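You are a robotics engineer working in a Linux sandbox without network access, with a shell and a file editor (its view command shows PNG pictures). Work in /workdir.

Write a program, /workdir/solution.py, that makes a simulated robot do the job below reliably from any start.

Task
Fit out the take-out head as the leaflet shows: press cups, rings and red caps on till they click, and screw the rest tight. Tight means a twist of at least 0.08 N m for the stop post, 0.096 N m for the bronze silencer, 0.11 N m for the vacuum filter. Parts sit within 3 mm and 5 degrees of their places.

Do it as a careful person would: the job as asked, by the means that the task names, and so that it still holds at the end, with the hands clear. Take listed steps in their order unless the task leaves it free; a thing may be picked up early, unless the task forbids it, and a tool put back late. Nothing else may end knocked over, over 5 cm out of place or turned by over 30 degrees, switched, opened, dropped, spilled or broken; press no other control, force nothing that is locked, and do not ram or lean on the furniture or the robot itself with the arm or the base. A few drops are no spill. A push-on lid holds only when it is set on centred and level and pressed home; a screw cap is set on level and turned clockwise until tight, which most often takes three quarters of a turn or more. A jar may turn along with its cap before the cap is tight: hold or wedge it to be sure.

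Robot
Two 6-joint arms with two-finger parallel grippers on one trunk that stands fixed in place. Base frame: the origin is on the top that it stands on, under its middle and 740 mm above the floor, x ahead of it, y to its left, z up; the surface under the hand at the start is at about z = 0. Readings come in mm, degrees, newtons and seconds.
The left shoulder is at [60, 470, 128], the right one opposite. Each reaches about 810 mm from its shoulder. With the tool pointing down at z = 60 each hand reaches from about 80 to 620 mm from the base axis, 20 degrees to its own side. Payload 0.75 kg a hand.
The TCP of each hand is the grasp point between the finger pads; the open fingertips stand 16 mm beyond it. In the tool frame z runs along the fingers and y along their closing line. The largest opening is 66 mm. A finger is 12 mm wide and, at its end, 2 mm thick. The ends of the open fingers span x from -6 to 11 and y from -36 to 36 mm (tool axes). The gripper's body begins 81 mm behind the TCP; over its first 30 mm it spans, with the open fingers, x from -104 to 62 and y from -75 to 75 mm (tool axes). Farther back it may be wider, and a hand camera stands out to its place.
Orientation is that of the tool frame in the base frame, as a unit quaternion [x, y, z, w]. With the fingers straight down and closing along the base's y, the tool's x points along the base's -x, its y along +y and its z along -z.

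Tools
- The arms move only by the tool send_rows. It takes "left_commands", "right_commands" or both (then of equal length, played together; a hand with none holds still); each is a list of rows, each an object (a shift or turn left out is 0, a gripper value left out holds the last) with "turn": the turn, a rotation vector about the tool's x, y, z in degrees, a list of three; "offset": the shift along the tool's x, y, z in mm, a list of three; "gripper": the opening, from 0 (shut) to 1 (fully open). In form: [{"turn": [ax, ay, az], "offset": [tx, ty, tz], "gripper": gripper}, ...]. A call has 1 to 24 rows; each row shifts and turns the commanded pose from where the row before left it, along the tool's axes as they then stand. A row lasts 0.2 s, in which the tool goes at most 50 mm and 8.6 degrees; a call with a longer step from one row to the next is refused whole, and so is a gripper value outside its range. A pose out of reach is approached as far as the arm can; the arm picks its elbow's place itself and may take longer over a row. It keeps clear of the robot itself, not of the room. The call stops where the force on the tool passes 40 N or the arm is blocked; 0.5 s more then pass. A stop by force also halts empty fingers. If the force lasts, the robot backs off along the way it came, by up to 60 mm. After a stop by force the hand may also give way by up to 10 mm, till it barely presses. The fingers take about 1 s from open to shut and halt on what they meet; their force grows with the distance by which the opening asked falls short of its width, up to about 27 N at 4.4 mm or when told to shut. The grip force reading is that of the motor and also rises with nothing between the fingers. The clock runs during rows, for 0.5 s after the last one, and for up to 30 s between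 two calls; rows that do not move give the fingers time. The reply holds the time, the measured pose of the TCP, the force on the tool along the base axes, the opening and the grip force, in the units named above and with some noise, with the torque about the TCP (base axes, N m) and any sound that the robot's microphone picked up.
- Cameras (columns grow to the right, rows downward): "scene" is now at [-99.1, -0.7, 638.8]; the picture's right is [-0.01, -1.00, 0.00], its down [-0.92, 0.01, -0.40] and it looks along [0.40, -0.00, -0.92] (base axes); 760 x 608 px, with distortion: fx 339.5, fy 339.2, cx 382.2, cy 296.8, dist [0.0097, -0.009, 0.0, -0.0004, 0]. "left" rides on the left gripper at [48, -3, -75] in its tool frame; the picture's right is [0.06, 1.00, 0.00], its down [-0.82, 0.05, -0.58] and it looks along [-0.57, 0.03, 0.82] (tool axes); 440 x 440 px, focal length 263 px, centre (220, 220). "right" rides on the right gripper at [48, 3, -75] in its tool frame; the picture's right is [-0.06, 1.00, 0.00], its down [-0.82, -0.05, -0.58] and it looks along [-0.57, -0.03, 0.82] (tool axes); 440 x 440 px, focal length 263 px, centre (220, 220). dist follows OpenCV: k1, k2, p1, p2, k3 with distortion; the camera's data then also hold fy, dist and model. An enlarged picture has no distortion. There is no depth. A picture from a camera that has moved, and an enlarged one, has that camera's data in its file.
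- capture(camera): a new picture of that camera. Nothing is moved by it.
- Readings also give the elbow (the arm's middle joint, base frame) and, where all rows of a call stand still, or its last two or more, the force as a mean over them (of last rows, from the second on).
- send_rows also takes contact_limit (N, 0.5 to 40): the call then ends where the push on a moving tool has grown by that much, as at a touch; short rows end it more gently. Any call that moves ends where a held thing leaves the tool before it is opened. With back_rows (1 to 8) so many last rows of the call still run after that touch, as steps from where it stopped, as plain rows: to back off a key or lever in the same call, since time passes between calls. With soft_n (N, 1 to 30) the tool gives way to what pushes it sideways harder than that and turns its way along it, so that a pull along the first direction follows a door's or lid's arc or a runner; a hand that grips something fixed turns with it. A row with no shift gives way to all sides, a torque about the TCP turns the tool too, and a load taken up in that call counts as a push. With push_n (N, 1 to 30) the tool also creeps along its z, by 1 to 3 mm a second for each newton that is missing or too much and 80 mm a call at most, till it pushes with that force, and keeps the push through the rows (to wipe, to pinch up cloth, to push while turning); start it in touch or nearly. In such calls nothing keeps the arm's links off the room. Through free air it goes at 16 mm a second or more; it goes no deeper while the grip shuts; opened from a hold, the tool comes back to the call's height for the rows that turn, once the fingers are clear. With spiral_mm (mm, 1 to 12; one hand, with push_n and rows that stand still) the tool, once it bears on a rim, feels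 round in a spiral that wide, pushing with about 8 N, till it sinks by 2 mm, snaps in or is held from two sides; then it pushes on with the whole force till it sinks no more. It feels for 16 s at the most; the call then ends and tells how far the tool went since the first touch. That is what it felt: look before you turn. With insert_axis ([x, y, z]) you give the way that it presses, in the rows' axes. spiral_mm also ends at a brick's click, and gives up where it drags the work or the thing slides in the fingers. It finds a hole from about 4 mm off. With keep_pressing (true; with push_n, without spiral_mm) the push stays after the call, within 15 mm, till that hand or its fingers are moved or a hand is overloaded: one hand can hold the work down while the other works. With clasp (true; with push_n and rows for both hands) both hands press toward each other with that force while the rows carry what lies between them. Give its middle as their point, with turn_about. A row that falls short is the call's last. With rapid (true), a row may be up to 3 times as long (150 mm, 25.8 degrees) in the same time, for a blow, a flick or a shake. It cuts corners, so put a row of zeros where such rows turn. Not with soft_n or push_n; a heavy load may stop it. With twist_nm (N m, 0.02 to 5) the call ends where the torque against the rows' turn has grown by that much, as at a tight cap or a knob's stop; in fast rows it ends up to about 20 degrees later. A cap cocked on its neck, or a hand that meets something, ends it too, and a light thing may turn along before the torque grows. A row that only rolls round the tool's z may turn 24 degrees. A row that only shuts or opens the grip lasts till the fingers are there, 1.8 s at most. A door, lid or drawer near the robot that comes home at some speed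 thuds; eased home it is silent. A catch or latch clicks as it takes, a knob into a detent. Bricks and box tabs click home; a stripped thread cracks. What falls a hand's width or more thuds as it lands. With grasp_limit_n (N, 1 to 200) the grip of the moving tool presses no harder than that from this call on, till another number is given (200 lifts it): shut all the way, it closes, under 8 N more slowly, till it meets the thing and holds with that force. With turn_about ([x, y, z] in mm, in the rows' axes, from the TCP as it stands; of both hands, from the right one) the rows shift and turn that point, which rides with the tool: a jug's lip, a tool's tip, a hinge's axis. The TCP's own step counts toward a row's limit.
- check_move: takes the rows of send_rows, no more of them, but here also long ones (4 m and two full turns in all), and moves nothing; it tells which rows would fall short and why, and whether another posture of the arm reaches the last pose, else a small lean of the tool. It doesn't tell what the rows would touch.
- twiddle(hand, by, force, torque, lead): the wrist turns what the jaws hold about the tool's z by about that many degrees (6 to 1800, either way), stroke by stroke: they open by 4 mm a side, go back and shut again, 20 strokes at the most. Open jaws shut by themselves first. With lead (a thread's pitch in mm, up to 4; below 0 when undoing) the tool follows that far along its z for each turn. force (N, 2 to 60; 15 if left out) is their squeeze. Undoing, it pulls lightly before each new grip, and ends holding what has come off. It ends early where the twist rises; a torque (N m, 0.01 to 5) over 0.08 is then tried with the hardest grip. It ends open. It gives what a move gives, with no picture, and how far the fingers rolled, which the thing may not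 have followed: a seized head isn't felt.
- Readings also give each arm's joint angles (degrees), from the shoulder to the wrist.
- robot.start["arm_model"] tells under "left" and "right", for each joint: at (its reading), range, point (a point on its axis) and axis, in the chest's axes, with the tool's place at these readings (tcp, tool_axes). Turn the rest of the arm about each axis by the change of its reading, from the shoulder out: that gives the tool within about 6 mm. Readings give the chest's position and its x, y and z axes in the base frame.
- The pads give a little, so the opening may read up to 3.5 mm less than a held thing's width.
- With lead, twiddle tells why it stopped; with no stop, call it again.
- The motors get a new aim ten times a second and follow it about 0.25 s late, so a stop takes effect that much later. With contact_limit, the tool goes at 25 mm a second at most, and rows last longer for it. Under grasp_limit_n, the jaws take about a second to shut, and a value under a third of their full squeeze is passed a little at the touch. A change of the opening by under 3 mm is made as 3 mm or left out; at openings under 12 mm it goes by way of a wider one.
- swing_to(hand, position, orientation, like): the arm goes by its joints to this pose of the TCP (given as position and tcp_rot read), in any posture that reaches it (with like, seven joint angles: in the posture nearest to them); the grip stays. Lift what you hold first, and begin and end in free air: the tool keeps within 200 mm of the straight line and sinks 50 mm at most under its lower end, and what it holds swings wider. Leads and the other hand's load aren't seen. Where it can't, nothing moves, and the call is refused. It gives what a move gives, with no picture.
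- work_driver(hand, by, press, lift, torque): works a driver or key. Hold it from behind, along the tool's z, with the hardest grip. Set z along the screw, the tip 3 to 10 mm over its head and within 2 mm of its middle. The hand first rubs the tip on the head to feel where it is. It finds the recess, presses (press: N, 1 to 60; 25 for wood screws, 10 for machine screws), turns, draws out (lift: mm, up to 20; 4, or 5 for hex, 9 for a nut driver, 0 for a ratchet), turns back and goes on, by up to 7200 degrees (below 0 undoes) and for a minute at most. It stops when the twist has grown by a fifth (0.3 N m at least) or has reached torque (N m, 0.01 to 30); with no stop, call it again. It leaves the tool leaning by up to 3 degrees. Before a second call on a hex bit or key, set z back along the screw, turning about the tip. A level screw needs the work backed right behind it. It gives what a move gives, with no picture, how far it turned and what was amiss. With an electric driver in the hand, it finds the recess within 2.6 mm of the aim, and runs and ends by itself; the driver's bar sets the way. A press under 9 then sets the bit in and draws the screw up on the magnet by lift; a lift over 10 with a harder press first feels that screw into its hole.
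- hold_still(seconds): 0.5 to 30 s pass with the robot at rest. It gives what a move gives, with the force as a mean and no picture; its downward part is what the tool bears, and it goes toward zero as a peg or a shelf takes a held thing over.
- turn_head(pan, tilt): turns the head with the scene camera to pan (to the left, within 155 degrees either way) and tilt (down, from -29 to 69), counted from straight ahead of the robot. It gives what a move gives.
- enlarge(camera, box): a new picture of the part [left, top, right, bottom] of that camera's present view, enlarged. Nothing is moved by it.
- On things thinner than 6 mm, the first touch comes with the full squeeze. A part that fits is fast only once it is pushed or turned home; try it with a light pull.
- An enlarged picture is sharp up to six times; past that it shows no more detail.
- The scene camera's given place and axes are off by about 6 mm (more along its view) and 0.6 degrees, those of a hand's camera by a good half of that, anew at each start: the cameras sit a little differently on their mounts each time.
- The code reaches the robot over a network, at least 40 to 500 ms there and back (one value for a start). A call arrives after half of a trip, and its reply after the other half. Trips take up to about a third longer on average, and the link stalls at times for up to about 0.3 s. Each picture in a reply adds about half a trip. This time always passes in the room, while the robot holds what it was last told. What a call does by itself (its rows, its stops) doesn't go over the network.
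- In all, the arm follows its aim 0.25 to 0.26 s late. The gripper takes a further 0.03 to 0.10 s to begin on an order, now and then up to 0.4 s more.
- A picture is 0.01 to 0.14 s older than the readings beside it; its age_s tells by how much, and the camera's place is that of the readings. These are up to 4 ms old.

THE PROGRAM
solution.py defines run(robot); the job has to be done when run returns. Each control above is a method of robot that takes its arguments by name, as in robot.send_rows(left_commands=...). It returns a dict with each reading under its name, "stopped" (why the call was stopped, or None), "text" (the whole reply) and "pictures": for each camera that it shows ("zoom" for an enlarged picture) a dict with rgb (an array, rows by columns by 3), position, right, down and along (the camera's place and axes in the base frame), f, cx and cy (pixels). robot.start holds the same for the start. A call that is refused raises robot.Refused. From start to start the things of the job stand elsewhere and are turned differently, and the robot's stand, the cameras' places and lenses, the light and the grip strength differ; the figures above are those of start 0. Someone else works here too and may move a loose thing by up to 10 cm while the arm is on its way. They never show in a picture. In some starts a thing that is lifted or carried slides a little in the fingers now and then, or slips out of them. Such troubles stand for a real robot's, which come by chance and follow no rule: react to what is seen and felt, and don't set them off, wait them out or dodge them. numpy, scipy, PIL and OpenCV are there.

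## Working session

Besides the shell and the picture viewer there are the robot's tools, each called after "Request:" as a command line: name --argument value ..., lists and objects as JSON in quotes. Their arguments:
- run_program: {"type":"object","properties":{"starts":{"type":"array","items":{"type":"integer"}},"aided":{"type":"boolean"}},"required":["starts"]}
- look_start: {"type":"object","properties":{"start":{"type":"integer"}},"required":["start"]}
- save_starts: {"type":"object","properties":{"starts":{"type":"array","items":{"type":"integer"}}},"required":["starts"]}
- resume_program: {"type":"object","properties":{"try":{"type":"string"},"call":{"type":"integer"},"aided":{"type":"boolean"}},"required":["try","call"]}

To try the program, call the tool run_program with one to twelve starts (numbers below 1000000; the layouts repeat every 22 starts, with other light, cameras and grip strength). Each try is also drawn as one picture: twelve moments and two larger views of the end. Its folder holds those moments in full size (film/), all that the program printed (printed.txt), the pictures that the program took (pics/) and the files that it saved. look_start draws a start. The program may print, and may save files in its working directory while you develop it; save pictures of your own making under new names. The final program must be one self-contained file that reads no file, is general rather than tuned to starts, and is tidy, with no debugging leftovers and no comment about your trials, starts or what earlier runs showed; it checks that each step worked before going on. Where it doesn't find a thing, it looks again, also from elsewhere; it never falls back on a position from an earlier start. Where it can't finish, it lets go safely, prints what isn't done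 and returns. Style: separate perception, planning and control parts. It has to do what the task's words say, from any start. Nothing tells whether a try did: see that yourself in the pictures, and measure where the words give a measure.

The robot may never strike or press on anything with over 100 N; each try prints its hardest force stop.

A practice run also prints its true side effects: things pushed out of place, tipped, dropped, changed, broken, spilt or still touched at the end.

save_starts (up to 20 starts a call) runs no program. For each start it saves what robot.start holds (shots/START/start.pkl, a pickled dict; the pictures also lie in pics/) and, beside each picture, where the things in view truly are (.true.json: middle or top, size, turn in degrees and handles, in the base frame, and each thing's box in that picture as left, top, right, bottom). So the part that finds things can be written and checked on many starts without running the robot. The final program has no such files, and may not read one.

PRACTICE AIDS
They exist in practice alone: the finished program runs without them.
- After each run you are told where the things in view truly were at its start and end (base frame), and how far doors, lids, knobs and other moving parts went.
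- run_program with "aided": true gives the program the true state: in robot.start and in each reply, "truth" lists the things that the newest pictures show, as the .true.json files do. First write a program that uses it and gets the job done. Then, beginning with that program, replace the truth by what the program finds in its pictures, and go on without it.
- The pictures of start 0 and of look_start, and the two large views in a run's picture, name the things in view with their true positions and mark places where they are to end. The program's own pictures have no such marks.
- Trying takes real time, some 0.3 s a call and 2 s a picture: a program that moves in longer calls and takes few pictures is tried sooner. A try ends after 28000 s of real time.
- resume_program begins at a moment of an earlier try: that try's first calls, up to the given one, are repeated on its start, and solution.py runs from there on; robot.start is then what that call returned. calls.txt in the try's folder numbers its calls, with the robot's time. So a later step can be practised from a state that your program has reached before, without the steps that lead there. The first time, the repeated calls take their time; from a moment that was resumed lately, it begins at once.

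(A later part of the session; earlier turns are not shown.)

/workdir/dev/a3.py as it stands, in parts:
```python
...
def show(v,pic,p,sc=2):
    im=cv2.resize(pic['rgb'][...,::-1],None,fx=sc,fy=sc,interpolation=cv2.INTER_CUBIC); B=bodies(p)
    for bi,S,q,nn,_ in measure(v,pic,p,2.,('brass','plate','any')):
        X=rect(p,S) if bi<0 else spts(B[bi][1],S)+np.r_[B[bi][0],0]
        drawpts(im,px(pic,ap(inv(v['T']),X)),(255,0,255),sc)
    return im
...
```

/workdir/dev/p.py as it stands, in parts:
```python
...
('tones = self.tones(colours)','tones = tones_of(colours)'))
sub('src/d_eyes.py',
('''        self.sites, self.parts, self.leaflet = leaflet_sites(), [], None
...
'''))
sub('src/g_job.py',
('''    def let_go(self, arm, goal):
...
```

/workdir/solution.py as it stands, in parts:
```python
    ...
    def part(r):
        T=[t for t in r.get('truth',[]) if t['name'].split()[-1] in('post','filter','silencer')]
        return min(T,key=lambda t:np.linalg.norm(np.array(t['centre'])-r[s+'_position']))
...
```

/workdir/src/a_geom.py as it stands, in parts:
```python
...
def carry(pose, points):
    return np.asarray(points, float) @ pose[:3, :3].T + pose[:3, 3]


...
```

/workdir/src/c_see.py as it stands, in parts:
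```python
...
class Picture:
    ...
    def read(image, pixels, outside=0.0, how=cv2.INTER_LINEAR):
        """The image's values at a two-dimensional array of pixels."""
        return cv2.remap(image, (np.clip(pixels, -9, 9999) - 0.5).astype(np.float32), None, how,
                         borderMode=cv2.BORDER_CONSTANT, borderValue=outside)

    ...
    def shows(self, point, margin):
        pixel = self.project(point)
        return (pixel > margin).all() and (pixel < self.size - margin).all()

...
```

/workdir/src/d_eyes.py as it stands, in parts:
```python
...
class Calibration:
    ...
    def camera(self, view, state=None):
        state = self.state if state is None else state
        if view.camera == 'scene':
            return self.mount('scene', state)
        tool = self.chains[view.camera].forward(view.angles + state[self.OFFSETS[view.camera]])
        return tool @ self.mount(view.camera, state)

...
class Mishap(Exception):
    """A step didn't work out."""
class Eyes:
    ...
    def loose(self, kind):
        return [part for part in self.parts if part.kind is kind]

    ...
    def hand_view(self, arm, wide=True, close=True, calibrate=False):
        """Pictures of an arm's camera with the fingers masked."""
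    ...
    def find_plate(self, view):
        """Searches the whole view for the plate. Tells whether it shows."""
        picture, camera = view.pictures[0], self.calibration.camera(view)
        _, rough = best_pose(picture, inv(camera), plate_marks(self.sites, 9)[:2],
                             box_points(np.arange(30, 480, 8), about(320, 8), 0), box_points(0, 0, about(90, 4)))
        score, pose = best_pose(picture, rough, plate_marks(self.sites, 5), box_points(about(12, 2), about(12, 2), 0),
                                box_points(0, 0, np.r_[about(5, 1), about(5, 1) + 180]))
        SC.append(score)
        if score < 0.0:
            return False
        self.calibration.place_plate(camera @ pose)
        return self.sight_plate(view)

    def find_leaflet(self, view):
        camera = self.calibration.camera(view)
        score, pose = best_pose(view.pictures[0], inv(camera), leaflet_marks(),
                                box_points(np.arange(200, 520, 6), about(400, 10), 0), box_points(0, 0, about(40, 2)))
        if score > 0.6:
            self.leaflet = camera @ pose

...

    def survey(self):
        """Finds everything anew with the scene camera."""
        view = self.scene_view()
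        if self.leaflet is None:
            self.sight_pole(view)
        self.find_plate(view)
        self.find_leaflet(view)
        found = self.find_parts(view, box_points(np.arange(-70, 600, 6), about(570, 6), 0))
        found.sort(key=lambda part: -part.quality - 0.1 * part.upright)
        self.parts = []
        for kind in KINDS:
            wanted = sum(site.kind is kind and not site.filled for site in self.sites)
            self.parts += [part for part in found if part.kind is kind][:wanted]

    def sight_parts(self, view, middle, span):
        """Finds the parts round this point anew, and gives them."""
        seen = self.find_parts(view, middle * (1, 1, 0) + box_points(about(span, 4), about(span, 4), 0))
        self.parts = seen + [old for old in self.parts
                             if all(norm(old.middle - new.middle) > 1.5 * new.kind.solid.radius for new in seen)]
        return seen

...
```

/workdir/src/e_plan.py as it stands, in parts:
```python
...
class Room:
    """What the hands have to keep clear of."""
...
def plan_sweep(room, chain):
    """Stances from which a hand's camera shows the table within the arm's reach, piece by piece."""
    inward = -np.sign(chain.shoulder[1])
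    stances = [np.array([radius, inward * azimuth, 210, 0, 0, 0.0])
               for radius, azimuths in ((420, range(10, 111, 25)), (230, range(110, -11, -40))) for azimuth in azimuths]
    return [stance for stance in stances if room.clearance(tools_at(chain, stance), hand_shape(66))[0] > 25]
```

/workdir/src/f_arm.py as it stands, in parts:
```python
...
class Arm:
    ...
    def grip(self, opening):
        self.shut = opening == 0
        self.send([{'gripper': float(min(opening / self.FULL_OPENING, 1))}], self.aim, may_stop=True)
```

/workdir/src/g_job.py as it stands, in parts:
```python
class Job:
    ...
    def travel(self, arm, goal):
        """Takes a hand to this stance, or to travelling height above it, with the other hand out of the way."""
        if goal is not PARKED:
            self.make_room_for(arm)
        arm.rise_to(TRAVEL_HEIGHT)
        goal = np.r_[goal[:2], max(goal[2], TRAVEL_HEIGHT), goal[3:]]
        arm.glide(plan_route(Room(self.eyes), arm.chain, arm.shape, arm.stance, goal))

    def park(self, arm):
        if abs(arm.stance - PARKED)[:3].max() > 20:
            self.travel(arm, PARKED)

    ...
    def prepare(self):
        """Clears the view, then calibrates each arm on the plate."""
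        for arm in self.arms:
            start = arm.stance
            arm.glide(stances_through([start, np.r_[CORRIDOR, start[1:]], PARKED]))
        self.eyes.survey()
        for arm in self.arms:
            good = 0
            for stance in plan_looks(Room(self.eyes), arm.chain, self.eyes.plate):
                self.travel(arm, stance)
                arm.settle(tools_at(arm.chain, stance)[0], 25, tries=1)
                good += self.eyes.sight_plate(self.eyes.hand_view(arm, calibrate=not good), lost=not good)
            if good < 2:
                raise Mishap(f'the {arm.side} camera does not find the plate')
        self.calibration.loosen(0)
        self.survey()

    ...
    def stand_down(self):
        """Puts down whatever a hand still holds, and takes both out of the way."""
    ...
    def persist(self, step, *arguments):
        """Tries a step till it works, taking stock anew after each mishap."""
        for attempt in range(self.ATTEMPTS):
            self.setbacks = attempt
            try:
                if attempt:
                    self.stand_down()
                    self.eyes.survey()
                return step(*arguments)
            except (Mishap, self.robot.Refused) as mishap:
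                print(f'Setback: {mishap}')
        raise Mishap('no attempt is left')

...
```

```bash
cd /workdir; cat src/c_see.py src/f_arm.py
```

```text
# ======================================================================================================
# Perception
# ======================================================================================================

def tones_of(colours):
    logs = np.log(np.maximum(colours, 0) + 8)
    return logs[..., 0] - logs[..., 1], logs[..., 2] - logs[..., 1], colours.mean(-1)


def white_balance(rgb):
    """The gains for red, green and blue that give the table's top its usual tone in a camera's pictures."""
    colours = cv2.GaussianBlur(np.asarray(rgb, np.float32), (0, 0), 1.5)
    red, blue, light = tones_of(colours)
    table = (green(red, blue, light) > 0.5) & (light > 50)
    if table.mean() < 0.02:
        return np.ones(3, np.float32)
    cast = np.clip([np.median(red[table]) + 0.22, 0, np.median(blue[table]) + 0.15], -0.1, 0.1)
    return (np.clip(130 / np.percentile(light[table], 75), 0.75, 1.5) * np.exp(-1.07 * cast)).astype(np.float32)


class Picture:
    """An undistorted picture with its lens, and a mask of what can't be trusted in it."""

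    def __init__(self, data, gains):
        self.colours = cv2.GaussianBlur(np.asarray(data['rgb'], np.float32), (0, 0), 0.7) * gains
        self.focal, self.centre = data['f'], np.array([data['cx'], data['cy']])
        self.size = np.array(self.colours.shape[1::-1])
        self.clear = np.ones(self.colours.shape[:2], np.float32)
        self.maps = {}

    def project(self, points):
        return points[..., :2] / np.maximum(points[..., 2:], 1.0) * self.focal + self.centre

    @staticmethod
    def read(image, pixels, outside=0.0, how=cv2.INTER_LINEAR):
        """The image's values at a two-dimensional array of pixels."""
        return cv2.remap(image, (np.clip(pixels, -9, 9999) - 0.5).astype(np.float32), None, how,
                         borderMode=cv2.BORDER_CONSTANT, borderValue=outside)

    def cover(self, points):
        """Masks the convex hull of these points of the camera's frame."""
        corners = cv2.convexHull(np.clip(self.project(points), -9999, 9999).astype(np.int32))
        cv2.fillConvexPoly(self.clear, corners, 0.0)
        cv2.polylines(self.clear, [corners], True, 0.0, 5)

    def map_of(self, colour):
        if colour not in self.maps:
            self.maps[colour] = colour(*tones_of(self.colours)).astype(np.float32)
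        return self.maps[colour] * self.clear

    def shows(self, point, margin):
        pixel = self.project(point)
        return (pixel > margin).all() and (pixel < self.size - margin).all()

    def find_edges(self, pose, edges, reach, masked):
        """Searches along the normals. Gives the shifts in mm, whether found, whether in view, and mm a pixel."""
        points, normals = carry(pose, edges.points), edges.normals @ pose[:3, :3].T
        pixels = self.project(points)
        slope = (self.project(points + 0.01 * normals) - pixels) * 100
        grain = 1 / np.maximum(norm(slope, axis=1), 1e-3)
        reach = np.clip(reach / np.median(grain), 2.0, 30.0)
        steps = np.arange(-np.ceil(reach) - 3, np.ceil(reach) + 3.1, 0.5)
        lines = pixels[:, None] + steps[None, :, None] * unit(slope)[:, None]
        shown = (points[:, 2] > 20) & (pixels > 4).all(1) & (pixels < self.size - 4).all(1)
        colours = self.read(self.colours, np.clip(lines, 2, self.size - 2), how=cv2.INTER_CUBIC)
        change = norm(colours[:, 2:] - colours[:, :-2], axis=2)
        before, strength, after = change[:, 4:-6], change[:, 5:-5], change[:, 6:-4]
        score = np.where((strength >= before) & (strength > after) & (strength > 5), strength / (strength + 25), 0)
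        if edges.inside is not None:
            tones = tones_of(colours)
            inside = edges.inside(*tones)
            outside = edges.outside(*tones) if edges.outside else 1 - inside
            if edges.inside is pale:
                outside = 0.5 + outside / 2
            gate = inside[:, 1:-11] * outside[:, 11:-1]
            score *= gate * (gate > 0.2)
        clear = self.read(self.clear, lines) > 0.9
        unmasked = clear[:, len(steps) // 2 - 3] & clear[:, len(steps) // 2 + 3]
        if masked or edges.inside in (dark, dark_or_brass):
            score *= clear[:, 3:-9] & clear[:, 9:-3]
            shown &= unmasked
        steps = steps[6:-6]
        best = np.arange(len(points)), (score * np.exp(-(steps / reach) ** 2)).argmax(1)
        bend = np.minimum(before[best] - 2 * strength[best] + after[best], -1e-6)
        shifts = (steps[best[1]] + 0.25 * (before[best] - after[best]) / bend) * grain
        found = shown & (score[best] > 0)
        return shifts, found, found | (shown & unmasked), grain


@dataclass
class Fit:
    pose: np.ndarray          # the body in the camera's frame
    information: np.ndarray   # what the edges alone tell about a step from that pose
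    pull: np.ndarray          # information times the step that they ask for
    width: float              # the body's scale along its y
    support: float            # the share of its silhouette in view that lies on edges
    length: float             # mm of silhouette that lie on edges
    match: float              # mm of all its outline that lie on edges, counted by how closely


def align(pictures, outline, pose, spread, reaches, masked=True, width=1.0, width_spread=1e-4):
    """Moves a body's outline onto the edges in pictures from one viewpoint.

    The outline is a function of the eye's place; spread is the covariance of a step of the body's pose.
    The last picture is the sharpest and serves wherever it shows the body.
    """
    prior = np.diag(np.r_[np.zeros(6), width_spread ** -2])
    prior[:6, :6] = inv(spread)
    state, fit = np.zeros(7), Fit(pose, np.zeros((6, 6)), np.zeros(6), width, 0.0, 0.0, 0.0)
    for reach in reaches:
        current, scale = pose @ nudge(state[:6]), np.array([1, width + state[6], 1])
        eye = inv(current)[:3, 3]
        spacing = np.clip(3 * norm(eye) / pictures[-1].focal, 1.0, 2.5)
        rows, shifts, noise, on_edge, in_view = [], [], [], 0, 0
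        for edges in outline(eye / scale, spacing):
            edges = Edges(edges.points * scale, unit(edges.normals / scale), edges.inside, edges.outside)
            for picture in reversed(pictures):
                if not len(edges.points):
                    break
                shift, found, shown, grain = picture.find_edges(current, edges, reach, masked)
                points, normals = edges.points[found], edges.normals[found]
                rows.append(np.c_[normals, np.radians(np.cross(points, normals)), points[:, 1] * normals[:, 1]])
                shifts.append(shift[found])
                noise.append((0.1 + 0.35 * grain[found]) * (1 if edges.inside else 1.5))
                if edges.inside:
                    on_edge += (found & (abs(shift) < 0.3 + 0.9 * grain)).sum()
                    in_view += shown.sum()
                edges = edges.where(~shown)
        if not on_edge and not sum(map(len, shifts)):
            return fit
        rows, shifts, noise, step = np.vstack(rows), np.concatenate(shifts), np.concatenate(noise), np.zeros(7)
        for _ in range(4):
            tolerance = np.maximum(1.5 * noise, reach / 4)
            weights = spacing / 4 / noise ** 2 / (1 + ((shifts - rows @ step) / tolerance) ** 2) ** 2
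            information, pull = rows.T @ (rows * weights[:, None]), rows.T @ (weights * shifts)
            step = np.linalg.solve(information + prior, pull - prior @ state)
        refined = current @ nudge(step[:6])
        state = np.r_[step_of(inv(pose) @ refined), state[6] + step[6]]
        fit = Fit(refined, information[:6, :6], (pull - information @ step)[:6], width + state[6],
                  on_edge / max(in_view, 1), on_edge * spacing, 4 * (weights * noise ** 2).sum())
    return fit


def spread_of(*deviations):
    return np.diag(np.square(deviations))


def about(span, step):
    return np.arange(-(span // step), span // step + 1) * step


def scan(picture, pose, marks, shifts, turns=((0, 0, 0),)):
    """Scores a body's marks for each shift and turn of its pose. Gives the scores and these steps."""
    maps = {colour: picture.map_of(colour) for _, colour, _ in marks}
    moved = (shifts @ pose[:3, :3].T).astype(np.float32)[:, None]
    scores, steps = [], []
    for turn in turns:
        turned = pose @ frame(turn=turn)
        scores.append(np.zeros(len(shifts)))
        for points, colour, weight in marks:
            pixels = picture.project(carry(turned, points).astype(np.float32) + moved)
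            scores[-1] += weight * picture.read(maps[colour], pixels).mean(1)
        steps.append(np.c_[shifts, np.tile(turn, (len(shifts), 1))])
    return np.concatenate(scores) / max(sum(max(weight, 0) for _, _, weight in marks), 1), np.vstack(steps)


def best_pose(picture, pose, marks, shifts, turns=((0, 0, 0),)):
    scores, steps = scan(picture, pose, marks, shifts, turns)
    return scores.max(), pose @ nudge(steps[scores.argmax()])


def silhouette_marks(solid, pose, margin):
    """Marks just inside and just outside a body that has this pose in the camera's frame."""
    marks = []
    for edges in solid.outline(inv(pose)[:3, 3], 2.5):
        if edges.inside and len(edges.points):
            marks += [(edges.points - margin * edges.normals, edges.inside, len(edges.points)),
                      (edges.points + margin * edges.normals, edges.inside, -len(edges.points))]
    return marks


def resting_poses(solid):
    """The ways in which a part can rest round the origin: on its foot, on its side or on its head."""
    lying = [frame((0, 0, solid.radius - solid.height / 2), (0, 0, yaw)) @ solid.turned(90) for yaw in range(0, 360, 20)]
    return [np.eye(4)] + lying + ([] if solid.groove else [solid.turned(180)])


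def foot_sign(pictures, solid, pose):
    """How clearly the groove or the socket shows where it should for this pose in the camera's frame."""
    def brightness(circles):
        points = carry(pose, np.array(circles))
        picture = sharpest(pictures, points.mean((0, 1)), 15)
        return np.median(picture.read(picture.colours, picture.project(points)).mean(2), 1) + 1

    eye = inv(pose)[:3, 3]
    if solid.groove:
        angles = np.arctan2(eye[1], eye[0]) + np.radians(about(20, 4))
        arc = np.c_[solid.radius * np.cos(angles), solid.radius * np.sin(angles), 0 * angles + solid.groove]
        lights = brightness([arc + (0, 0, shift) for shift in about(4.5, 0.5)])
        return (1 - lights[4:-4] / np.minimum(lights[:-8], lights[8:])).max()
    if solid.socket and eye[2] < -0.5 * norm(eye):
        inner, outer = brightness([solid.circle(share * solid.radius, 0, 99)[0] for share in (0.2, 0.72)])
        return 0.8 - inner / outer
    return 0.0


def sharpest(pictures, point, margin):
    return [picture for picture in pictures if picture is pictures[0] or picture.shows(point, margin)][-1]


def fit_resting(pictures, camera, kind, pose):
    """Fits a part that rests near this pose. Gives None if it isn't there."""
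    solid = kind.solid
    spread = spread_of(1, 5, 5, 10, 3, 0.01) if Part(kind, pose).lying else spread_of(5, 5, 1, 0.3, 0.3, 0.01)
    fit = align(pictures, solid.outline, inv(camera) @ pose, spread, (4, 2.5, 1.5, 1, 0.7))
    if fit.support < 0.55 or fit.length < 1.2 * (solid.radius + solid.height):
        return None
    other_way = fit.pose @ solid.turned(180)
    flipped = foot_sign(pictures, solid, other_way) > foot_sign(pictures, solid, fit.pose) + 0.1
    return Part(kind, camera @ (other_way if flipped else fit.pose), fit.support)


def part_near(pictures, camera, kind, place):
    """The part of this kind that rests near the place, or None."""
    picture = sharpest(pictures, carry(inv(camera), place), 40)
    margin = max(1.2, norm(camera[:3, 3] - place) / picture.focal * 1.6)
    shifts, guesses = box_points(about(14, 2), about(14, 2), 0), []
    for rest in resting_poses(kind.solid):
        pose = inv(camera) @ frame(place) @ rest
        score, pose = best_pose(picture, pose, silhouette_marks(kind.solid, pose, margin), shifts @ rest[:3, :3])
        guesses.append((score + (0.06 if rest[2, 2] > 0.9 else 0), camera @ pose))
        if guesses[0][0] > 0.92:
            break
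    guesses.sort(key=lambda guess: -guess[0])
    parts = [fit_resting(pictures, camera, kind, pose) for score, pose in guesses[:4] if score > 0.4]
    parts = [part for part in parts if part and part.quality > (0.65 if part.upright else 0.82)]
    return max(parts, key=lambda part: part.quality + 0.05 * part.upright, default=None)


def parts_among(pictures, camera, kind, places):
    """The parts of this kind that rest at any of these places."""
    solid = kind.solid
    rough = [(solid.circle(0.8 * solid.radius, 0.6 * solid.height, 9)[0], kind.mark, 1),
             (solid.circle(1.3 * np.hypot(solid.radius, solid.height / 2) + 5, solid.height / 2, 9)[0], kind.mark, -1)]
    scores, found = scan(pictures[0], inv(camera), rough, places)[0], []
    for _ in range(10):
        if scores.max() < 0.35:
            break
        place = places[scores.argmax()]
        scores[norm(places - place, axis=1) < 1.5 * solid.radius + 8] = 0
        found.append(part_near(pictures, camera, kind, place))
    return list(filter(None, found))


def without_doubles(parts):
    """Of parts that overlap, keeps the one that explains most."""
    kept = []
    for part in sorted(parts, key=lambda part: -part.quality ** 2 * part.kind.solid.radius ** 0.5):
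        if all(norm((part.middle - other.middle)[:2]) > 0.9 * (part.kind.solid.radius + other.kind.solid.radius)
               for other in kept):
            kept.append(part)
    return kept


# ======================================================================================================
# Control
# ======================================================================================================

class Arm:
    """Moves one arm. Its joints are soft and stick, so their aims lead the wanted angles by a modelled lag."""
    FULL_OPENING = 66
    ROLL_FRICTION = 0.045                                               # N m that the twist reads too high
    EASING = (1.15, 1, 0.7, 0.45, 0.25, 0.12, 0.04, 0)
    RUN_UP = np.array([0.4, -0.6, 0, 0.8, 0.5, 1.0])                    # so that each joint arrives from one side
    SOFTNESS = np.degrees([0, 1 / 125, 0.7 / 190, 0, 0, 0])             # of the joints that push, for each N m
    SLACK = np.array([0, 0.7, 0.35, 0, 0, 0])                           # by this the push goes before the arm rises

    def __init__(self, robot, side, calibration):
        self.robot, self.side, self.calibration, self.chain = robot, side, calibration, calibration.chains[side]
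        self.held, self.shut, self.clicked = None, False, False
        self.note(robot.start)
        self.aim, self.headings = self.angles.copy(), np.ones(6)
        self.drift, self.resting_lag = np.zeros(6), np.zeros(6)

    def note(self, reply):
        tool = frame_of(Rotation.from_quat(reply[self.side + '_tcp_rot']).as_matrix(), reply[self.side + '_position'])
        self.angles = self.chain.inverse(tool, np.array(reply[self.side + '_joint angles'])[Chain.JOINTS])
        self.opening, self.twist = reply[self.side + '_grip_width'], reply[self.side + '_ft_torque'][2]
        self.text, self.stopped = reply['text'], reply['stopped']
        self.clicked |= any(line.startswith('heard') and ('snap' in line or 'click' in line) for line in self.text.split('\n'))

    @property
    def tool(self):
        return self.chain.forward(self.angles + self.calibration.offsets(self.side))

    @property
    def stance(self):
        return stance_of(self.chain, self.tool)

    @property
    def shape(self):
        return hand_shape(self.opening, self.held)

    @property
    def holds(self):
        return self.held is not None and self.opening > 0.8 * self.held.kind.solid.radius

    def height_over(self, goal):
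        return self.tool[2, 3] - goal[2, 3]

    def path_through(self, tools):
        """The joint readings at which the tool truly has these frames."""
        offsets, path = self.calibration.offsets(self.side), [self.angles]
        for tool in tools:
            path.append(self.chain.inverse(tool, path[-1] + offsets) - offsets)
        return path[1:]

    def lag(self, angles, headings):
        """By how much the joints come to rest off their aims after moving these ways."""
        radius = distance_from(self.chain, self.chain.forward(angles)[:3, 3])
        return self.drift + np.where(
            headings > 0, [-0.1, -0.41 + 0.0012 * radius, -0.1, -0.24, -0.3, -0.2],
            [0.06, min(2.3, 0.12 + 0.0048 * radius), 0.87 + 0.0017 * max(0, radius - 400), 0.22, 0.28, 0.07])

    def rows_to(self, aims, longest=45, sharpest=8):
        rows, start = [], self.chain.forward(self.aim)
        for end in map(self.chain.forward, aims):
            whole = step_of(inv(start) @ end)
            count = max(1, int(np.ceil(max(norm(whole[:3]) / longest, norm(whole[3:]) / sharpest))))
            poses = [between(start, end, index / count) for index in range(count + 1)]
            steps = [step_of(inv(before) @ after) for before, after in zip(poses, poses[1:])]
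            rows += [{'offset': step[:3].tolist(), 'turn': step[3:].tolist()} for step in steps]
            start = end
        return rows

    def send(self, rows, aim, may_stop=False, **options):
        """Plays rows that lead to this aim."""
        for first in range(0, len(rows), 24):
            self.note(self.robot.send_rows(**{self.side + '_commands': rows[first:first + 24]}, **options))
            if self.stopped or 'out of reach' in self.text:
                self.aim, self.drift = self.angles.copy(), np.zeros(6)
                if may_stop:
                    return
                reason = self.stopped or 'out of reach'
                if not self.stopped:
                    self.back_off()
                raise Mishap(f'the {self.side} arm was stopped: {reason}')
        self.aim = aim

    def back_off(self):
        """Draws the hand back along its fingers, and makes its aim the pose where it then is."""
        reply = self.robot.send_rows(**{self.side + '_commands': [{'offset': [0, 0, -10]}] * 5})
        self.note(reply)
        self.aim = self.angles.copy()
        self.robot.swing_to(hand=self.side, position=reply[self.side + '_position'],
                            orientation=reply[self.side + '_tcp_rot'], like=reply[self.side + '_joint angles'])

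    def can_descend(self, tool, margin):
        """Whether the arm can come straight down to this frame, and stray by the margin on the way."""
        stance = stance_of(self.chain, tool)
        high = np.r_[stance[:2], max(stance[2], TRAVEL_HEIGHT), stance[3:]]
        inward = [np.r_[CORRIDOR, azimuth, 200, 0, 0, 0] for azimuth in (self.stance[1], stance[1])]
        strays = [frame((margin * x, margin * y, z)) @ tool for z in (35, 0) for x, y in ((1, 0), (0, 1), (-1, 0), (0, -1))]
        tools = [*tools_at(self.chain, [*inward, levelled(high, 0), high]), *strays]
        path, offsets = np.array(self.path_through(tools)), self.calibration.offsets(self.side)
        if (any(norm((self.chain.forward(angles + offsets) - goal)[:3, 3]) > 1 for angles, goal in zip(path, tools))
                or (path < self.chain.limits[:, 0] + 1).any() or (path > self.chain.limits[:, 1] - 1).any()
                or abs(path[:, 3]).max() > 100 or path[:, 4].min() < 8):
            return False
        rising = [angles - self.lag(angles, -np.ones(6)) for angles in path[-4:]]
        rows = self.rows_to([*path, *rising], longest=900, sharpest=60)
        return 'fall short' not in self.robot.check_move(**{self.side + '_commands': rows[:24]})['text']

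    def follow(self, path):
        aims, before = [], self.angles
        for angles in path:
            headings = np.where(abs(angles - before) > 0.02, np.sign(angles - before), self.headings)
            if not aims and (headings != self.headings)[1:3].any():
                aims.append(self.aim + 0.85 * (self.lag(before, self.headings) - self.lag(before, headings)))
            aims.append(angles - self.lag(angles, headings))
            self.headings, before = headings, angles
        self.send(self.rows_to(aims), aims[-1])

    def glide(self, stances):
        self.follow(self.path_through(tools_at(self.chain, stances)))

    def shift_to(self, goal, step):
        start = self.tool
        count = max(1, int(np.ceil(norm(goal[:3, 3] - start[:3, 3]) / step)))
        self.follow(self.path_through([between(start, goal, (index + 1) / count) for index in range(count)]))

    def rise_to(self, height):
        """Goes straight up, slowly at first."""
        start = self.tool
        way = height - start[2, 3]
        if way > 3:
            heights = [share for share in (3, 6, 10, 15, 22, 32, 45, 65, 90) if share < way - 2] + [way]
            self.follow(self.path_through([raised(start, share) for share in heights]))

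    def settle(self, goal, tolerance, rise=20, tries=6):
        """Comes down on the goal again and again, learning the aims' drift, till it arrives closely enough."""
        end, high = self.path_through([goal, raised(goal, rise)])
        drifts = []
        for _ in range(tries):
            if self.height_over(goal) < rise - 5:
                self.shift_to(raised(goal, 0.6 * rise), 4)
            self.follow([end + (high - end + self.RUN_UP) * share for share in self.EASING])
            miss = self.tool[:3, 3] - goal[:3, 3]
            if norm(miss) > 20:
                self.drift = np.zeros(6)
                raise Mishap(f'something holds the {self.side} arm back')
            drifts.append(self.drift + self.angles - self.aim - self.lag(end, self.headings))
            self.drift = np.mean(drifts[-2:], 0)
            if norm(miss[:2]) < tolerance and abs(miss[2]) < 1 + tolerance:
                break
        self.resting_lag = self.angles - self.aim
        if norm(miss) > 3 + tolerance:
            raise Mishap(f'the {self.side} arm does not get to its goal')

    def bear(self, goal, sink=0.0, force=0.0):
        """After settling, goes on down over the goal by a step from where the tool is, and pushes with a force."""
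        angles, = self.path_through([raised(goal, self.height_over(goal) - sink)])
        torques = -np.degrees(self.chain.solve(angles)[1][2]) / 1000 * force
        aim = angles - self.resting_lag + self.SOFTNESS * torques
        self.send(self.rows_to([aim], 10), aim, may_stop=True)

    def ease(self):
        """Takes the push off and leaves the tool where it is."""
        aim = self.angles - self.resting_lag - self.SLACK
        self.send(self.rows_to([aim], 10), aim, may_stop=True)

    def roll(self, angle, **options):
        """Turns clockwise as seen from above, by the last joint alone."""
        count = int(np.ceil(abs(angle) / 20))
        sense = -np.sign(self.chain.solve(self.angles)[1][5, 5])
        self.headings[5] = sense * np.sign(angle)
        self.send([{'turn': [0, 0, float(angle / count)]}] * count, self.aim + np.eye(6)[5] * sense * angle,
                  may_stop=True, **options)

    def grip(self, opening):
        self.shut = opening == 0
        self.send([{'gripper': float(min(opening / self.FULL_OPENING, 1))}], self.aim, may_stop=True)
```

```bash
cd /workdir; cat src/e_plan.py; cat dev/e4.py; cat dev/e9.py
```

```text
# ======================================================================================================
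# Planning
# ======================================================================================================

TIP = 15.5             # how far the fingertips stand beyond the TCP
TRAVEL_HEIGHT = 135    # of the TCP; what it holds then clears everything on the plate
REACH = 540            # from the shoulder, as far as the arm works well with its fingers down
ROLL_LIMIT = 160
LEANS = (-55, 40)      # as far as the hand can lean at the table, with the camera's side down and with the motor's
SLIGHT = 22            # a part that is slanted this much in the fingers can still be put on its pin
SQUARE = 2.5           # and one that is slanted no more than this counts as straight
CORRIDOR = 250         # at this distance from its shoulder a hand can swing round freely
PARKED = np.array([230, 0, 230, 0, 0, 0.0])


# A stance gives the tool's pose round its shoulder: radius, azimuth, height, roll, sway and lean.

def tools_at(chain, stances):
    radius, azimuth, height, roll, sway, lean = np.atleast_2d(stances).T
    tools = np.tile(np.eye(4), (len(radius), 1, 1))
    tools[:, :3, :3] = Rotation.from_euler('ZXY', np.c_[azimuth + roll, sway, lean + 180], degrees=True).as_matrix()
    tools[:, :2, 3] = chain.shoulder[:2] + radius[:, None] * np.c_[np.cos(np.radians(azimuth)), np.sin(np.radians(azimuth))]
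    tools[:, 2, 3] = height
    return tools


def stance_over(chain, point, roll=0.0, lean=0.0):
    x, y = point[:2] - chain.shoulder[:2]
    return np.array([np.hypot(x, y), np.degrees(np.arctan2(y, x)), point[2], roll, 0, lean])


def stance_of(chain, tool):
    stance = stance_over(chain, tool[:3, 3])
    yaw, stance[4], stance[5] = Rotation.from_matrix(tool[:3, :3] * (-1, 1, -1)).as_euler('ZXY', degrees=True)
    stance[3] = wrapped(yaw - stance[1])
    return stance


def levelled(stance, most=SLIGHT):
    return np.r_[stance[:5], np.clip(stance[5], -most, most)]


def distance_from(chain, point):
    return norm(point[:2] - chain.shoulder[:2])


def holding(chain, place, in_hand, roll, lean):
    """The tool's frame that brings a point of the tool frame to this place."""
    tool = tools_at(chain, stance_over(chain, place, roll, lean))[0]
    tool[:3, 3] -= tool[:3, :3] @ in_hand
    return tool


def hand_shape(opening, held=None):
    """Points on the hand, and on what it holds, in the tool frame."""
    fingers = [(2.5 + across * (5.5 + 0.3 * up), side * (opening / 2 + out), 16 - up)
               for up in (0, 6, 13, 21, 30, 45, 70) for across in (-1, 0, 1) for side in (1, -1)
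               for out in (0.1 * up, 2 + min(0.47 * up, 22))]
    rail = box_points((-33, 0, 33), about(77, 11), (-78, -105))
    camera = box_points((45, 62), (-12, 12), (-72, -100))
    motor = box_points(np.linspace(-122, -50, 6), about(32, 16), (-100, -145))
    wrist = [Solid.circle(45, height, 20)[0] for height in (-150, -200, -240)]
    return np.vstack([fingers, rail, camera, motor, *wrist] + ([carry(held.pose, held.kind.solid.hull())] if held else []))


class Room:
    """What the hands have to keep clear of."""

    def __init__(self, eyes, without=None):
        self.to_plate = inv(eyes.plate)
        self.to_leaflet = None if eyes.leaflet is None else inv(eyes.leaflet)
        posts = [(0, 0, *block) for block in POLE_BLOCKS]
        for chain in eyes.calibration.chains.values():
            posts += [(*chain.shoulder[:2], 110, 20), (*chain.shoulder[:2], 76, 175)]
        for solid, place in plate_solids([site for site in eyes.sites if site is not without]):
            posts.append((*carry(eyes.plate, place)[:2], solid.radius, place[2] + solid.height))
        for part in eyes.parts:
            if part is not without:
                hull = carry(part.pose, part.kind.solid.hull())
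                posts.append((*part.middle[:2], norm((hull - part.middle)[:, :2], axis=1).max(), hull[:, 2].max()))
        self.posts = np.array(posts)

    def distance(self, points):
        """From each point to the nearest obstacle on the table; the plate's top counts as 6 mm of room."""
        along = POLE_ENDS[1] - POLE_ENDS[0]
        on_pole = POLE_ENDS[0] + np.outer(np.clip((points - POLE_ENDS[0]) @ along / (along @ along), 0, 1), along)
        local = carry(self.to_plate, points)
        distances = [norm(points - on_pole, axis=1) - POLE_RADIUS - 8,
                     np.maximum((abs(local[:, :2]) - PLATE_HALF).max(1), 3 * (local[:, 2] - PLATE_TOP) + 6)]
        if self.to_leaflet is not None:
            x, y, z = carry(self.to_leaflet, points).T
            up = unit(LEAFLET_TOP)
            distances.append(np.max([z * up[0] - x * up[2], abs(y) - LEAFLET_HALF, z - LEAFLET_TOP[2], x - LEAFLET_DEPTH], 0) - 6)
        distances, low = np.min(distances, 0), points[:, 2] < 200
        x, y, radius, top = self.posts.T
        beside = np.hypot(points[low, :1] - x, points[low, 1:2] - y) - radius
        distances[low] = np.minimum(distances[low], np.maximum(beside, points[low, 2:] - top).min(1))
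        return distances

    def clearance(self, tools, shape):
        placed = [carry(tool, shape) for tool in tools]
        return np.array([min(self.distance(points).min(), 3 * points[:, 2].min() + 6) for points in placed])

    def clearance_above(self, tool, shape):
        """The least clearance on the way straight down to this frame."""
        heights = np.linspace(0, max(TRAVEL_HEIGHT - tool[2, 3], 0), 4)
        return self.clearance([raised(tool, height) for height in heights], shape).min()


def stances_through(corners):
    """Steps from stance to stance that are short enough for a row each."""
    steps = []
    for start, end in zip(corners, corners[1:]):
        radius, azimuth, height, roll, sway, lean = end - start
        way = norm([radius, np.radians(azimuth) * max(start[0], end[0]), height])
        count = int(np.ceil(max(way / 30, norm([azimuth + roll, sway, lean]) / 7)))
        steps += [start + (end - start) * (index + 1) / count for index in range(count)]
    return np.array(steps or corners[-1:])


def plan_route(room, chain, shape, start, goal):
    """The stances of a clear way at travelling height: direct, or drawn in toward the shoulder."""
    options = [[]]
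    for radius in (min(start[0], goal[0]), 340, CORRIDOR):
        for rolls in ((start[3], goal[3]), (start[3],) * 2, (goal[3],) * 2, (0, 0)):
            first, second = levelled(start), levelled(goal)
            first[0], second[0], (first[3], second[3]) = radius, radius, rolls
            options.append([first, second])
    best, least = None, np.inf
    for corners in options:
        stances = stances_through([start, levelled(start), *corners, levelled(goal), goal])
        if len(stances) < least:
            cost = len(stances) + (np.maximum(18 - room.clearance(tools_at(chain, stances), shape), 0) ** 2).sum() / 10
            if cost < least:
                best, least = stances, cost
    return best


@dataclass
class Approach:
    """A way for a hand to come straight down on something."""
    chain: Chain
    tool: np.ndarray
    roll: float
    clearance: float
    cost: float
    lean: float = 0.0
    place: np.ndarray = None


def approach(room, chain, shape, tool, roll, effort=0.0, **details):
    """Rates a way down. A hand that leans far does so best to its side."""
    clearance = room.clearance_above(tool, shape)
    handy = 90 if tool[2, 2] > -np.cos(np.radians(SLIGHT + 2)) else 0
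    return Approach(chain, tool, roll, clearance, effort + abs(abs(roll) - handy) / 40 - min(clearance, 12), **details)


def cheapest_first(approaches):
    return sorted(approaches, key=lambda way: way.cost)


def wide_opening(kind):
    return 2 * kind.solid.radius + 14


def pivot_of(held):
    """By how much a held part is turned about the closing line of the fingers."""
    return np.degrees(np.arctan2(held.pose[0, 2], -held.pose[2, 2]))


def held_by(tool, part):
    """The part in the frame of a tool that has closed on it."""
    held = Part(part.kind, inv(tool) @ part.pose)
    return Part(part.kind, frame(held.pose[:3, 3] * (1, 0, 1), (0, 180 - pivot_of(held), 0)))


def roll_across(chain, part, near):
    """The roll nearest to the given one at which the fingers close across a lying part."""
    along = np.degrees(np.arctan2(part.pose[1, 2], part.pose[0, 2])) - stance_over(chain, part.middle)[1]
    return near + wrapped(2 * (along - near)) / 2


def grasp_of(chain, part, roll, lean):
    kind = part.kind
    if part.upright and abs(lean) <= SLIGHT:
        return holding(chain, part.pose[:3, 3] + (0, 0, kind.hold), (0 if kind.twist else 1, 0, TIP), roll, lean)
    in_hand = (3.5, 0, TIP - np.clip(kind.solid.radius - 5, 3, 10))
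    return holding(chain, part.middle, in_hand, roll_across(chain, part, roll) if part.lying else roll, lean)


def resting_tilt(pivot):
    """The tilt nearest to upright with which a held part can be put down, if need be falling the last few degrees."""
    return next(tilt for tilt in (0, 90, -90, 180) if LEANS[0] - 10 <= wrapped(pivot + tilt) <= LEANS[1] + 10)


def lean_for(pivot, tilt):
    """The lean that gives a held part this tilt, and the degrees that are missing."""
    wanted = wrapped(pivot + tilt)
    lean = np.clip(wanted, *LEANS)
    return lean, abs(wanted - lean)


def effort_of(held):
    """What it takes to get a part that is held like this onto its pin."""
    pivot = pivot_of(held)
    if abs(pivot) <= SLIGHT:
        return abs(pivot) / 3
    tilt = resting_tilt(pivot)
    return 16 + 8 * abs(tilt) / 90 + lean_for(pivot, tilt)[1] / 4


def plan_grasps(room, chain, part, leans=(0, -10, 10, -20, 20, -30, 30, -40, 40, -50)):
    rolls = [roll_across(chain, part, near) for near in (-90, 90)] if part.lying else about(ROLL_LIMIT - 10, 15)
    shape, ways = hand_shape(wide_opening(part.kind)), []
    for lean in leans:
        for roll in rolls:
            tool = grasp_of(chain, part, roll, lean)
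            if abs(roll) < ROLL_LIMIT:
                ways.append(approach(room, chain, shape, tool, roll, effort_of(held_by(tool, part)) + abs(lean) / 25, lean=lean))
    return cheapest_first(ways)


def plan_picks(room, chains, part, seat):
    """Grasps by either arm; one that reaches the seat as well saves passing the part over."""
    ways = []
    for chain in chains:
        distance = distance_from(chain, part.middle)
        for way in plan_grasps(room, chain, part) if distance < REACH + 130 else ():
            way.cost += distance / 200 + max(distance - REACH, 0) / 2 + 10 * (distance_from(chain, seat) > REACH)
            ways.append(way)
    return cheapest_first(ways)


def resting_at(chain, kind, place, roll, tilt):
    """The part that rests on this place with this tilt toward the way that the roll gives."""
    height = kind.solid.radius if abs(tilt) == 90 else kind.solid.height / 2
    foot = place + (0, 0, height - kind.solid.height / 2)
    return Part(kind, frame(foot, (0, 0, stance_over(chain, place)[1] + roll)) @ kind.solid.turned(tilt))


def depositing(chain, held, place, roll, tilt):
    """The tool's frame that brings the held part to rest on this place."""
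    lean, missing = lean_for(pivot_of(held), tilt)
    middle = resting_at(chain, held.kind, place, roll, tilt).middle
    return holding(chain, middle + (0, 0, held.kind.solid.radius * np.sin(np.radians(missing))), held.middle, roll, lean)


def free_places(room, plate, chains, kind, roomy):
    """A dozen places, each with a cost, that are free and within good reach of these arms."""
    places = box_points(np.arange(60, 450, 12), about(430, 12), 0)
    if not roomy:
        places = np.vstack([places, carry(plate, box_points(about(40, 4), about(124, 4), PLATE_TOP))])
    space = np.minimum(room.distance(places + (0, 0, 8)) - kind.solid.radius + 6 * (places[:, 2] > 0),
                       room.distance(places * (1, 1, 0) + (0, 0, 170)) - 70)
    reaches = np.array([norm(places[:, :2] - chain.shoulder[:2], axis=1) for chain in chains])
    strain = np.maximum(reaches - (420 if roomy else REACH - 30), 250 - reaches).max(0)
    costs = np.maximum(strain, 0) / 3 + 8 * (places[:, 2] > 0) - (np.minimum(space, 100) / 3 if roomy else np.minimum(space, 20))
    found = []
    for _ in range(12):
        index = costs.argmin()
        found.append((places[index], costs[index]))
        costs[norm(places - places[index], axis=1) < 25] = np.inf
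    return found


def plan_deposits(room, plate, chain, held, taker):
    """Ways to put a held part down, as upright as can be, where the taker's arm gets a good grasp of it."""
    kind, pivot = held.kind, pivot_of(held)
    tilt, shape, ways = resting_tilt(pivot), hand_shape(wide_opening(kind)), []
    for place, cost in free_places(room, plate, (chain, taker), kind, abs(pivot) > SLIGHT):
        here = [approach(room, chain, shape, depositing(chain, held, place, roll, tilt), roll, cost / 2, place=place)
                for roll in ((-90, 90) if tilt else about(ROLL_LIMIT - 10, 15))]
        for way in cheapest_first(here)[:3]:
            part = resting_at(chain, kind, place, way.roll, tilt)
            way.cost += plan_grasps(room, taker, part, (-50, 40) if tilt else (0,))[0].cost
            ways.append(way)
    return cheapest_first(ways)


def is_centred(held):
    """Whether the part's axis is the one that the hand rolls about."""
    return abs(pivot_of(held)) <= SQUARE and abs(held.pose[0, 3]) < 1.6


def seating(chain, held, seat, roll):
    """The tool's frame that stands the held part upright in this seat."""
    return holding(chain, seat, held.pose[:3, 3], roll, pivot_of(held) if abs(pivot_of(held)) > SQUARE else 0)


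def plan_seatings(room, chain, kind, tool_for):
    shape = hand_shape(wide_opening(kind))
    return cheapest_first(approach(room, chain, shape, tool_for(roll), roll) for roll in about(ROLL_LIMIT - 10, 15))


def plan_stroke(room, chain, kind, seat):
    """The rolls between which the hand can turn freely on a screwed part, the higher first."""
    rolls = about(ROLL_LIMIT - 10, 10)
    tools = [grasp_of(chain, Part(kind, frame(seat)), roll, 0) for roll in rolls]
    shape = hand_shape(wide_opening(kind))
    clearances = np.minimum([room.clearance_above(tool, shape[shape[:, 2] < -60]) - 12 for tool in tools],
                            room.clearance(tools, shape))
    spans = [(high, low) for high in range(len(rolls)) for low in range(high - 5)]
    high, low = max(spans, key=lambda span: 4 * min(clearances[span[1]:span[0] + 1].min(), 5) + span[0] - span[1])
    return rolls[high], rolls[low]


def plan_looks(room, chain, plate):
    """Stances that show the plate from different sides, to calibrate the arm by."""
    near_half = carry(plate, (0, 50 * np.sign(carry(inv(plate), chain.shoulder)[1]), 0))
    radius, azimuth = stance_over(chain, near_half)[:2]
    looks = []
    for back, height, wanted, lean in ((10, 215, 0, 0), (0, 150, 70, 0), (0, 150, -70, 0), (150, 150, 0, -25)):
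        options = [np.array([min(radius, 480) - back, azimuth, height, roll, 0, lean]) for roll in about(90, 15)]
        clearances = room.clearance(tools_at(chain, options), hand_shape(66))
        looks.append(options[np.argmax(np.minimum(clearances, 35) - abs(about(90, 15) - wanted) / 15)])
    return looks


def plan_sweep(room, chain):
    """Stances from which a hand's camera shows the table within the arm's reach, piece by piece."""
    inward = -np.sign(chain.shoulder[1])
    stances = [np.array([radius, inward * azimuth, 210, 0, 0, 0.0])
               for radius, azimuths in ((420, range(10, 111, 25)), (230, range(110, -11, -40))) for azimuth in azimuths]
    return [stance for stance in stances if room.clearance(tools_at(chain, stance), hand_shape(66))[0] > 25]
# e4.py PREFIX: per run snaps, final twists, gaps, odd sounds
import glob,re,sys
for f in sorted(sum([glob.glob(f'runs/{p}*/trace.txt') for p in sys.argv[1:]],[])):
    T=open(f).read(); S=re.split(r'#\d+ fit =========== ',T)[1:]; snaps=0; tw=[]; gaps=[]; free=[]
    for s in S:
        k=s.split()[1]; snaps+=len(re.findall('heard: [^\]]*snap',s))>0
        g=re.findall(r'sight_fitted gap ([-\d.]+)',s)
        if g: gaps.append(float(g[-1]))
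        r=re.findall(r'roll (-?\d+) roll -?\d+ tz ([-\d.]+)',s)
        if r: tw.append('%s %s'%(k[:4],'/'.join(t for a,t in r if a=='5')))
    print(f.split('/')[1][9:],'snaps',snaps,'gap %.1f..%.1f'%(min(gaps),max(gaps)),'|',' | '.join(tw),'|',set(re.findall(r'heard: ([^\']*)',T))-{'snap'},'again',len(re.findall('_again $',T,re.M)),'down',len(re.findall(r'^#\d+ set_down',T,re.M)))
exec(open('/workdir/dev/ev.py').read())
SC=[]; rng=np.random.default_rng(0); out=[]
for e,r in records(sys.argv[1],('sight_plate','sight_around')):
    if r['camera']!='scene' and not(r['kw'] and 'lost' in r['kw']) and rng.random()>.04: continue
    v=setup(e,r); was=e.calibration.state[30:].copy(); e.calibration.state[30:]=0; t=time.time()
    ok=e.find_plate(v); d=e.calibration.state[30:]-was; d[2]=wrapped(d[2])
    out.append((r['camera']=='scene',ok,bool(norm(d)<12),round(float(SC[-1]),2)))
for sc in (True,False):
    for ok in (True,False):
        for good in (True,False):
            s=sorted(o[3] for o in out if o[:3]==(sc,ok,good))
            if s: print('scene' if sc else 'hand','ok' if ok else 'no','right' if good else 'wrong',len(s),s[:8],s[len(s)//2],s[-6:])
print(time.time()-t)
```

```bash
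cd /workdir; cat dev/sub.py; python3 - <<'E'
import sys; sys.path.insert(0,'dev')
def sub(f,a,b):
    s=open(f).read(); assert s.count(a)==1,(f,a,s.count(a)); open(f,'w').write(s.replace(a,b))
f='src/d_eyes.py'
sub(f,"""        SC.append(score)
        if score < 0.0:
""","""        if score < 0.55:
""")
sub(f,'''"""Finds everything anew with the scene camera."""''','''"""Finds everything anew with the scene camera. Tells whether the plate shows."""''')
sub(f,"""        self.find_plate(view)
        self.find_leaflet(view)
""","""        plate_shows = self.find_plate(view)
        self.find_leaflet(view)
""")
sub(f,"""            self.parts += [part for part in found if part.kind is kind][:wanted]
""","""            self.parts += [part for part in found if part.kind is kind][:wanted]
        return plate_shows
""")
f='src/g_job.py'
sub(f,'''    def survey(self):
        for arm in self.arms:
            self.park(arm)
        self.eyes.survey()

    def search(self, kind):
        """Looks over the table with the hands' cameras for a part that the scene camera doesn't show."""
        for arm in self.arms:
            arm.grip(Arm.FULL_OPENING)
            for stance in plan_sweep(Room(self.eyes), arm.chain):
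                self.travel(arm, stance)
                self.eyes.sight_parts(self.eyes.hand_view(arm, close=False), carry(arm.tool, (-30, 0, 0)), 140)
                if self.eyes.loose(kind):
                    return
        raise Mishap(f'no loose {kind.name} is to be seen')
''','''    def sweep(self):
        """Takes the hands' cameras over the table. Gives their views, each with a point over its middle."""
        for arm in self.arms:
            arm.grip(Arm.FULL_OPENING)
            for stance in plan_sweep(Room(self.eyes), arm.chain):
                self.travel(arm, stance)
                yield self.eyes.hand_view(arm, close=False), carry(arm.tool, (-30, 0, 0))

    def survey(self):
        """Takes stock with the scene camera; if that doesn't show the plate, the hands look for it."""
        for arm in self.arms:
            self.park(arm)
        if not self.eyes.survey() and not any(self.eyes.find_plate(view) for view, _ in self.sweep()):
            raise Mishap('the plate is not to be seen')

    def search(self, kind):
        """Looks with the hands' cameras for a part that the scene camera doesn't show."""
        for view, middle in self.sweep():
            self.eyes.sight_parts(view, middle, 140)
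            if self.eyes.loose(kind):
                return
        raise Mishap(f'no loose {kind.name} is to be seen')
''')
sub(f,"""PARKED]))
        self.eyes.survey()
""","""PARKED]))
        self.survey()
""")
sub(f,"""                    self.stand_down()
                    self.eyes.survey()
""","""                    self.stand_down()
                    self.survey()
""")
E
awk 'length>125{print FILENAME": "FNR": "length}' src/*.py; cat dev/faults.py
```

```text
def sub(f,*pairs):
    s=open('/workdir/'+f).read()
    for a,b in pairs:
        assert s.count(a)==1,(f,s.count(a),a)
        s=s.replace(a,b)
    open('/workdir/'+f,'w').write(s)
def cut(f,a,b,new):
    s=open('/workdir/'+f).read(); i=s.index(a); j=s.index(b,i) if b else len(s)
    open('/workdir/'+f,'w').write(s[:i]+new+s[j:])
src/b_things.py: 266: 126
src/d_eyes.py: 164: 132
src/d_eyes.py: 254: 131
src/d_eyes.py: 279: 127
src/d_eyes.py: 305: 131
src/e_plan.py: 95: 130
src/e_plan.py: 221: 129
src/e_plan.py: 259: 129
src/f_arm.py: 28: 127
src/g_job.py: 103: 126

FAULT = {}
def inject(robot, plan):
    rng = np.random.default_rng(int(abs(sum(robot.start['left_position']) * 10 + robot.start['right_position'][0] * 1000)))
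    todo = plan(rng); tr('FAULTS', todo)
    fit0, glide0, line0, press0, survey0 = Job.fit, Arm.glide, Job.line_up, Job.press, Eyes.survey
    def fit(j, site):
        FAULT['now'] = todo.pop(j.eyes.sites.index(site), None)
        if FAULT['now'] == 'hide':
            FAULT['hidden'] = site.kind; j.eyes.parts = [p for p in j.eyes.parts if p.kind is not site.kind]; tr('FAULT hide')
        try: fit0(j, site)
        finally: FAULT['hidden'] = None
    def survey(e):
        survey0(e); e.parts = [p for p in e.parts if p.kind is not FAULT.get('hidden')]
    def glide(a, stances):
        if FAULT.get('now') == 'drop' and a.held and len(stances) > 2:
            FAULT['now'] = None; k = rng.integers(1, len(stances)); glide0(a, stances[:k]); tr('FAULT drop at', a.tool[:3, 3])
            a.grip(a.opening + 14); a.grip(0); stances = stances[k:]
        glide0(a, stances)
    def line_up(j, a, site, roll):
        g = line0(j, a, site, roll)
        if FAULT.get('now') == 'miss':
            FAULT['now'] = None; t = rng.uniform(0, 6.3); d = np.r_[np.cos(t), np.sin(t), 0] * rng.uniform(2.5, 4.5); tr('FAULT miss', d)
            h = a.height_over(g); g = frame(d) @ g; a.settle(raised(g, h), .6)
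        return g
    def press(j, a, goal, jam=np.inf):
        if FAULT.get('now') == 'weak':
            FAULT['now'] = None; tr('FAULT weak'); j.lower(a, goal, 2.5); return True
        return press0(j, a, goal, jam)
    Job.fit, Arm.glide, Job.line_up, Job.press, Eyes.survey = fit, glide, line_up, press, survey
def plan_a(rng):
    t = {}
    for idx in ([0, 1, 2, 3], [4, 5, 6, 7], [8, 9]):
        a, b = rng.permutation(idx)[:2]; t[int(a)] = 'drop'; t[int(b)] = str(rng.choice(['miss', 'weak']))
    s = rng.permutation([10, 11, 12, 13]); t[int(s[0])] = t[int(s[1])] = 'drop'; t[int(s[2])] = 'miss'; t[int(s[3])] = str(rng.choice(['hide', 'none']))
    return t
def _run(robot):
    inject(robot, plan_a); j = Job(robot); j.persist(j.prepare)
    for site in j.eyes.sites:
        try: j.persist(j.fit, site)
        except Mishap as e:
            print('GAVE UP', site.kind.name)
            try: j.stand_down()
            except Mishap as e: print('no stand down', e)
    j.stand_down(); print('not done', [s.kind.name for s in j.eyes.sites if not s.done])
```

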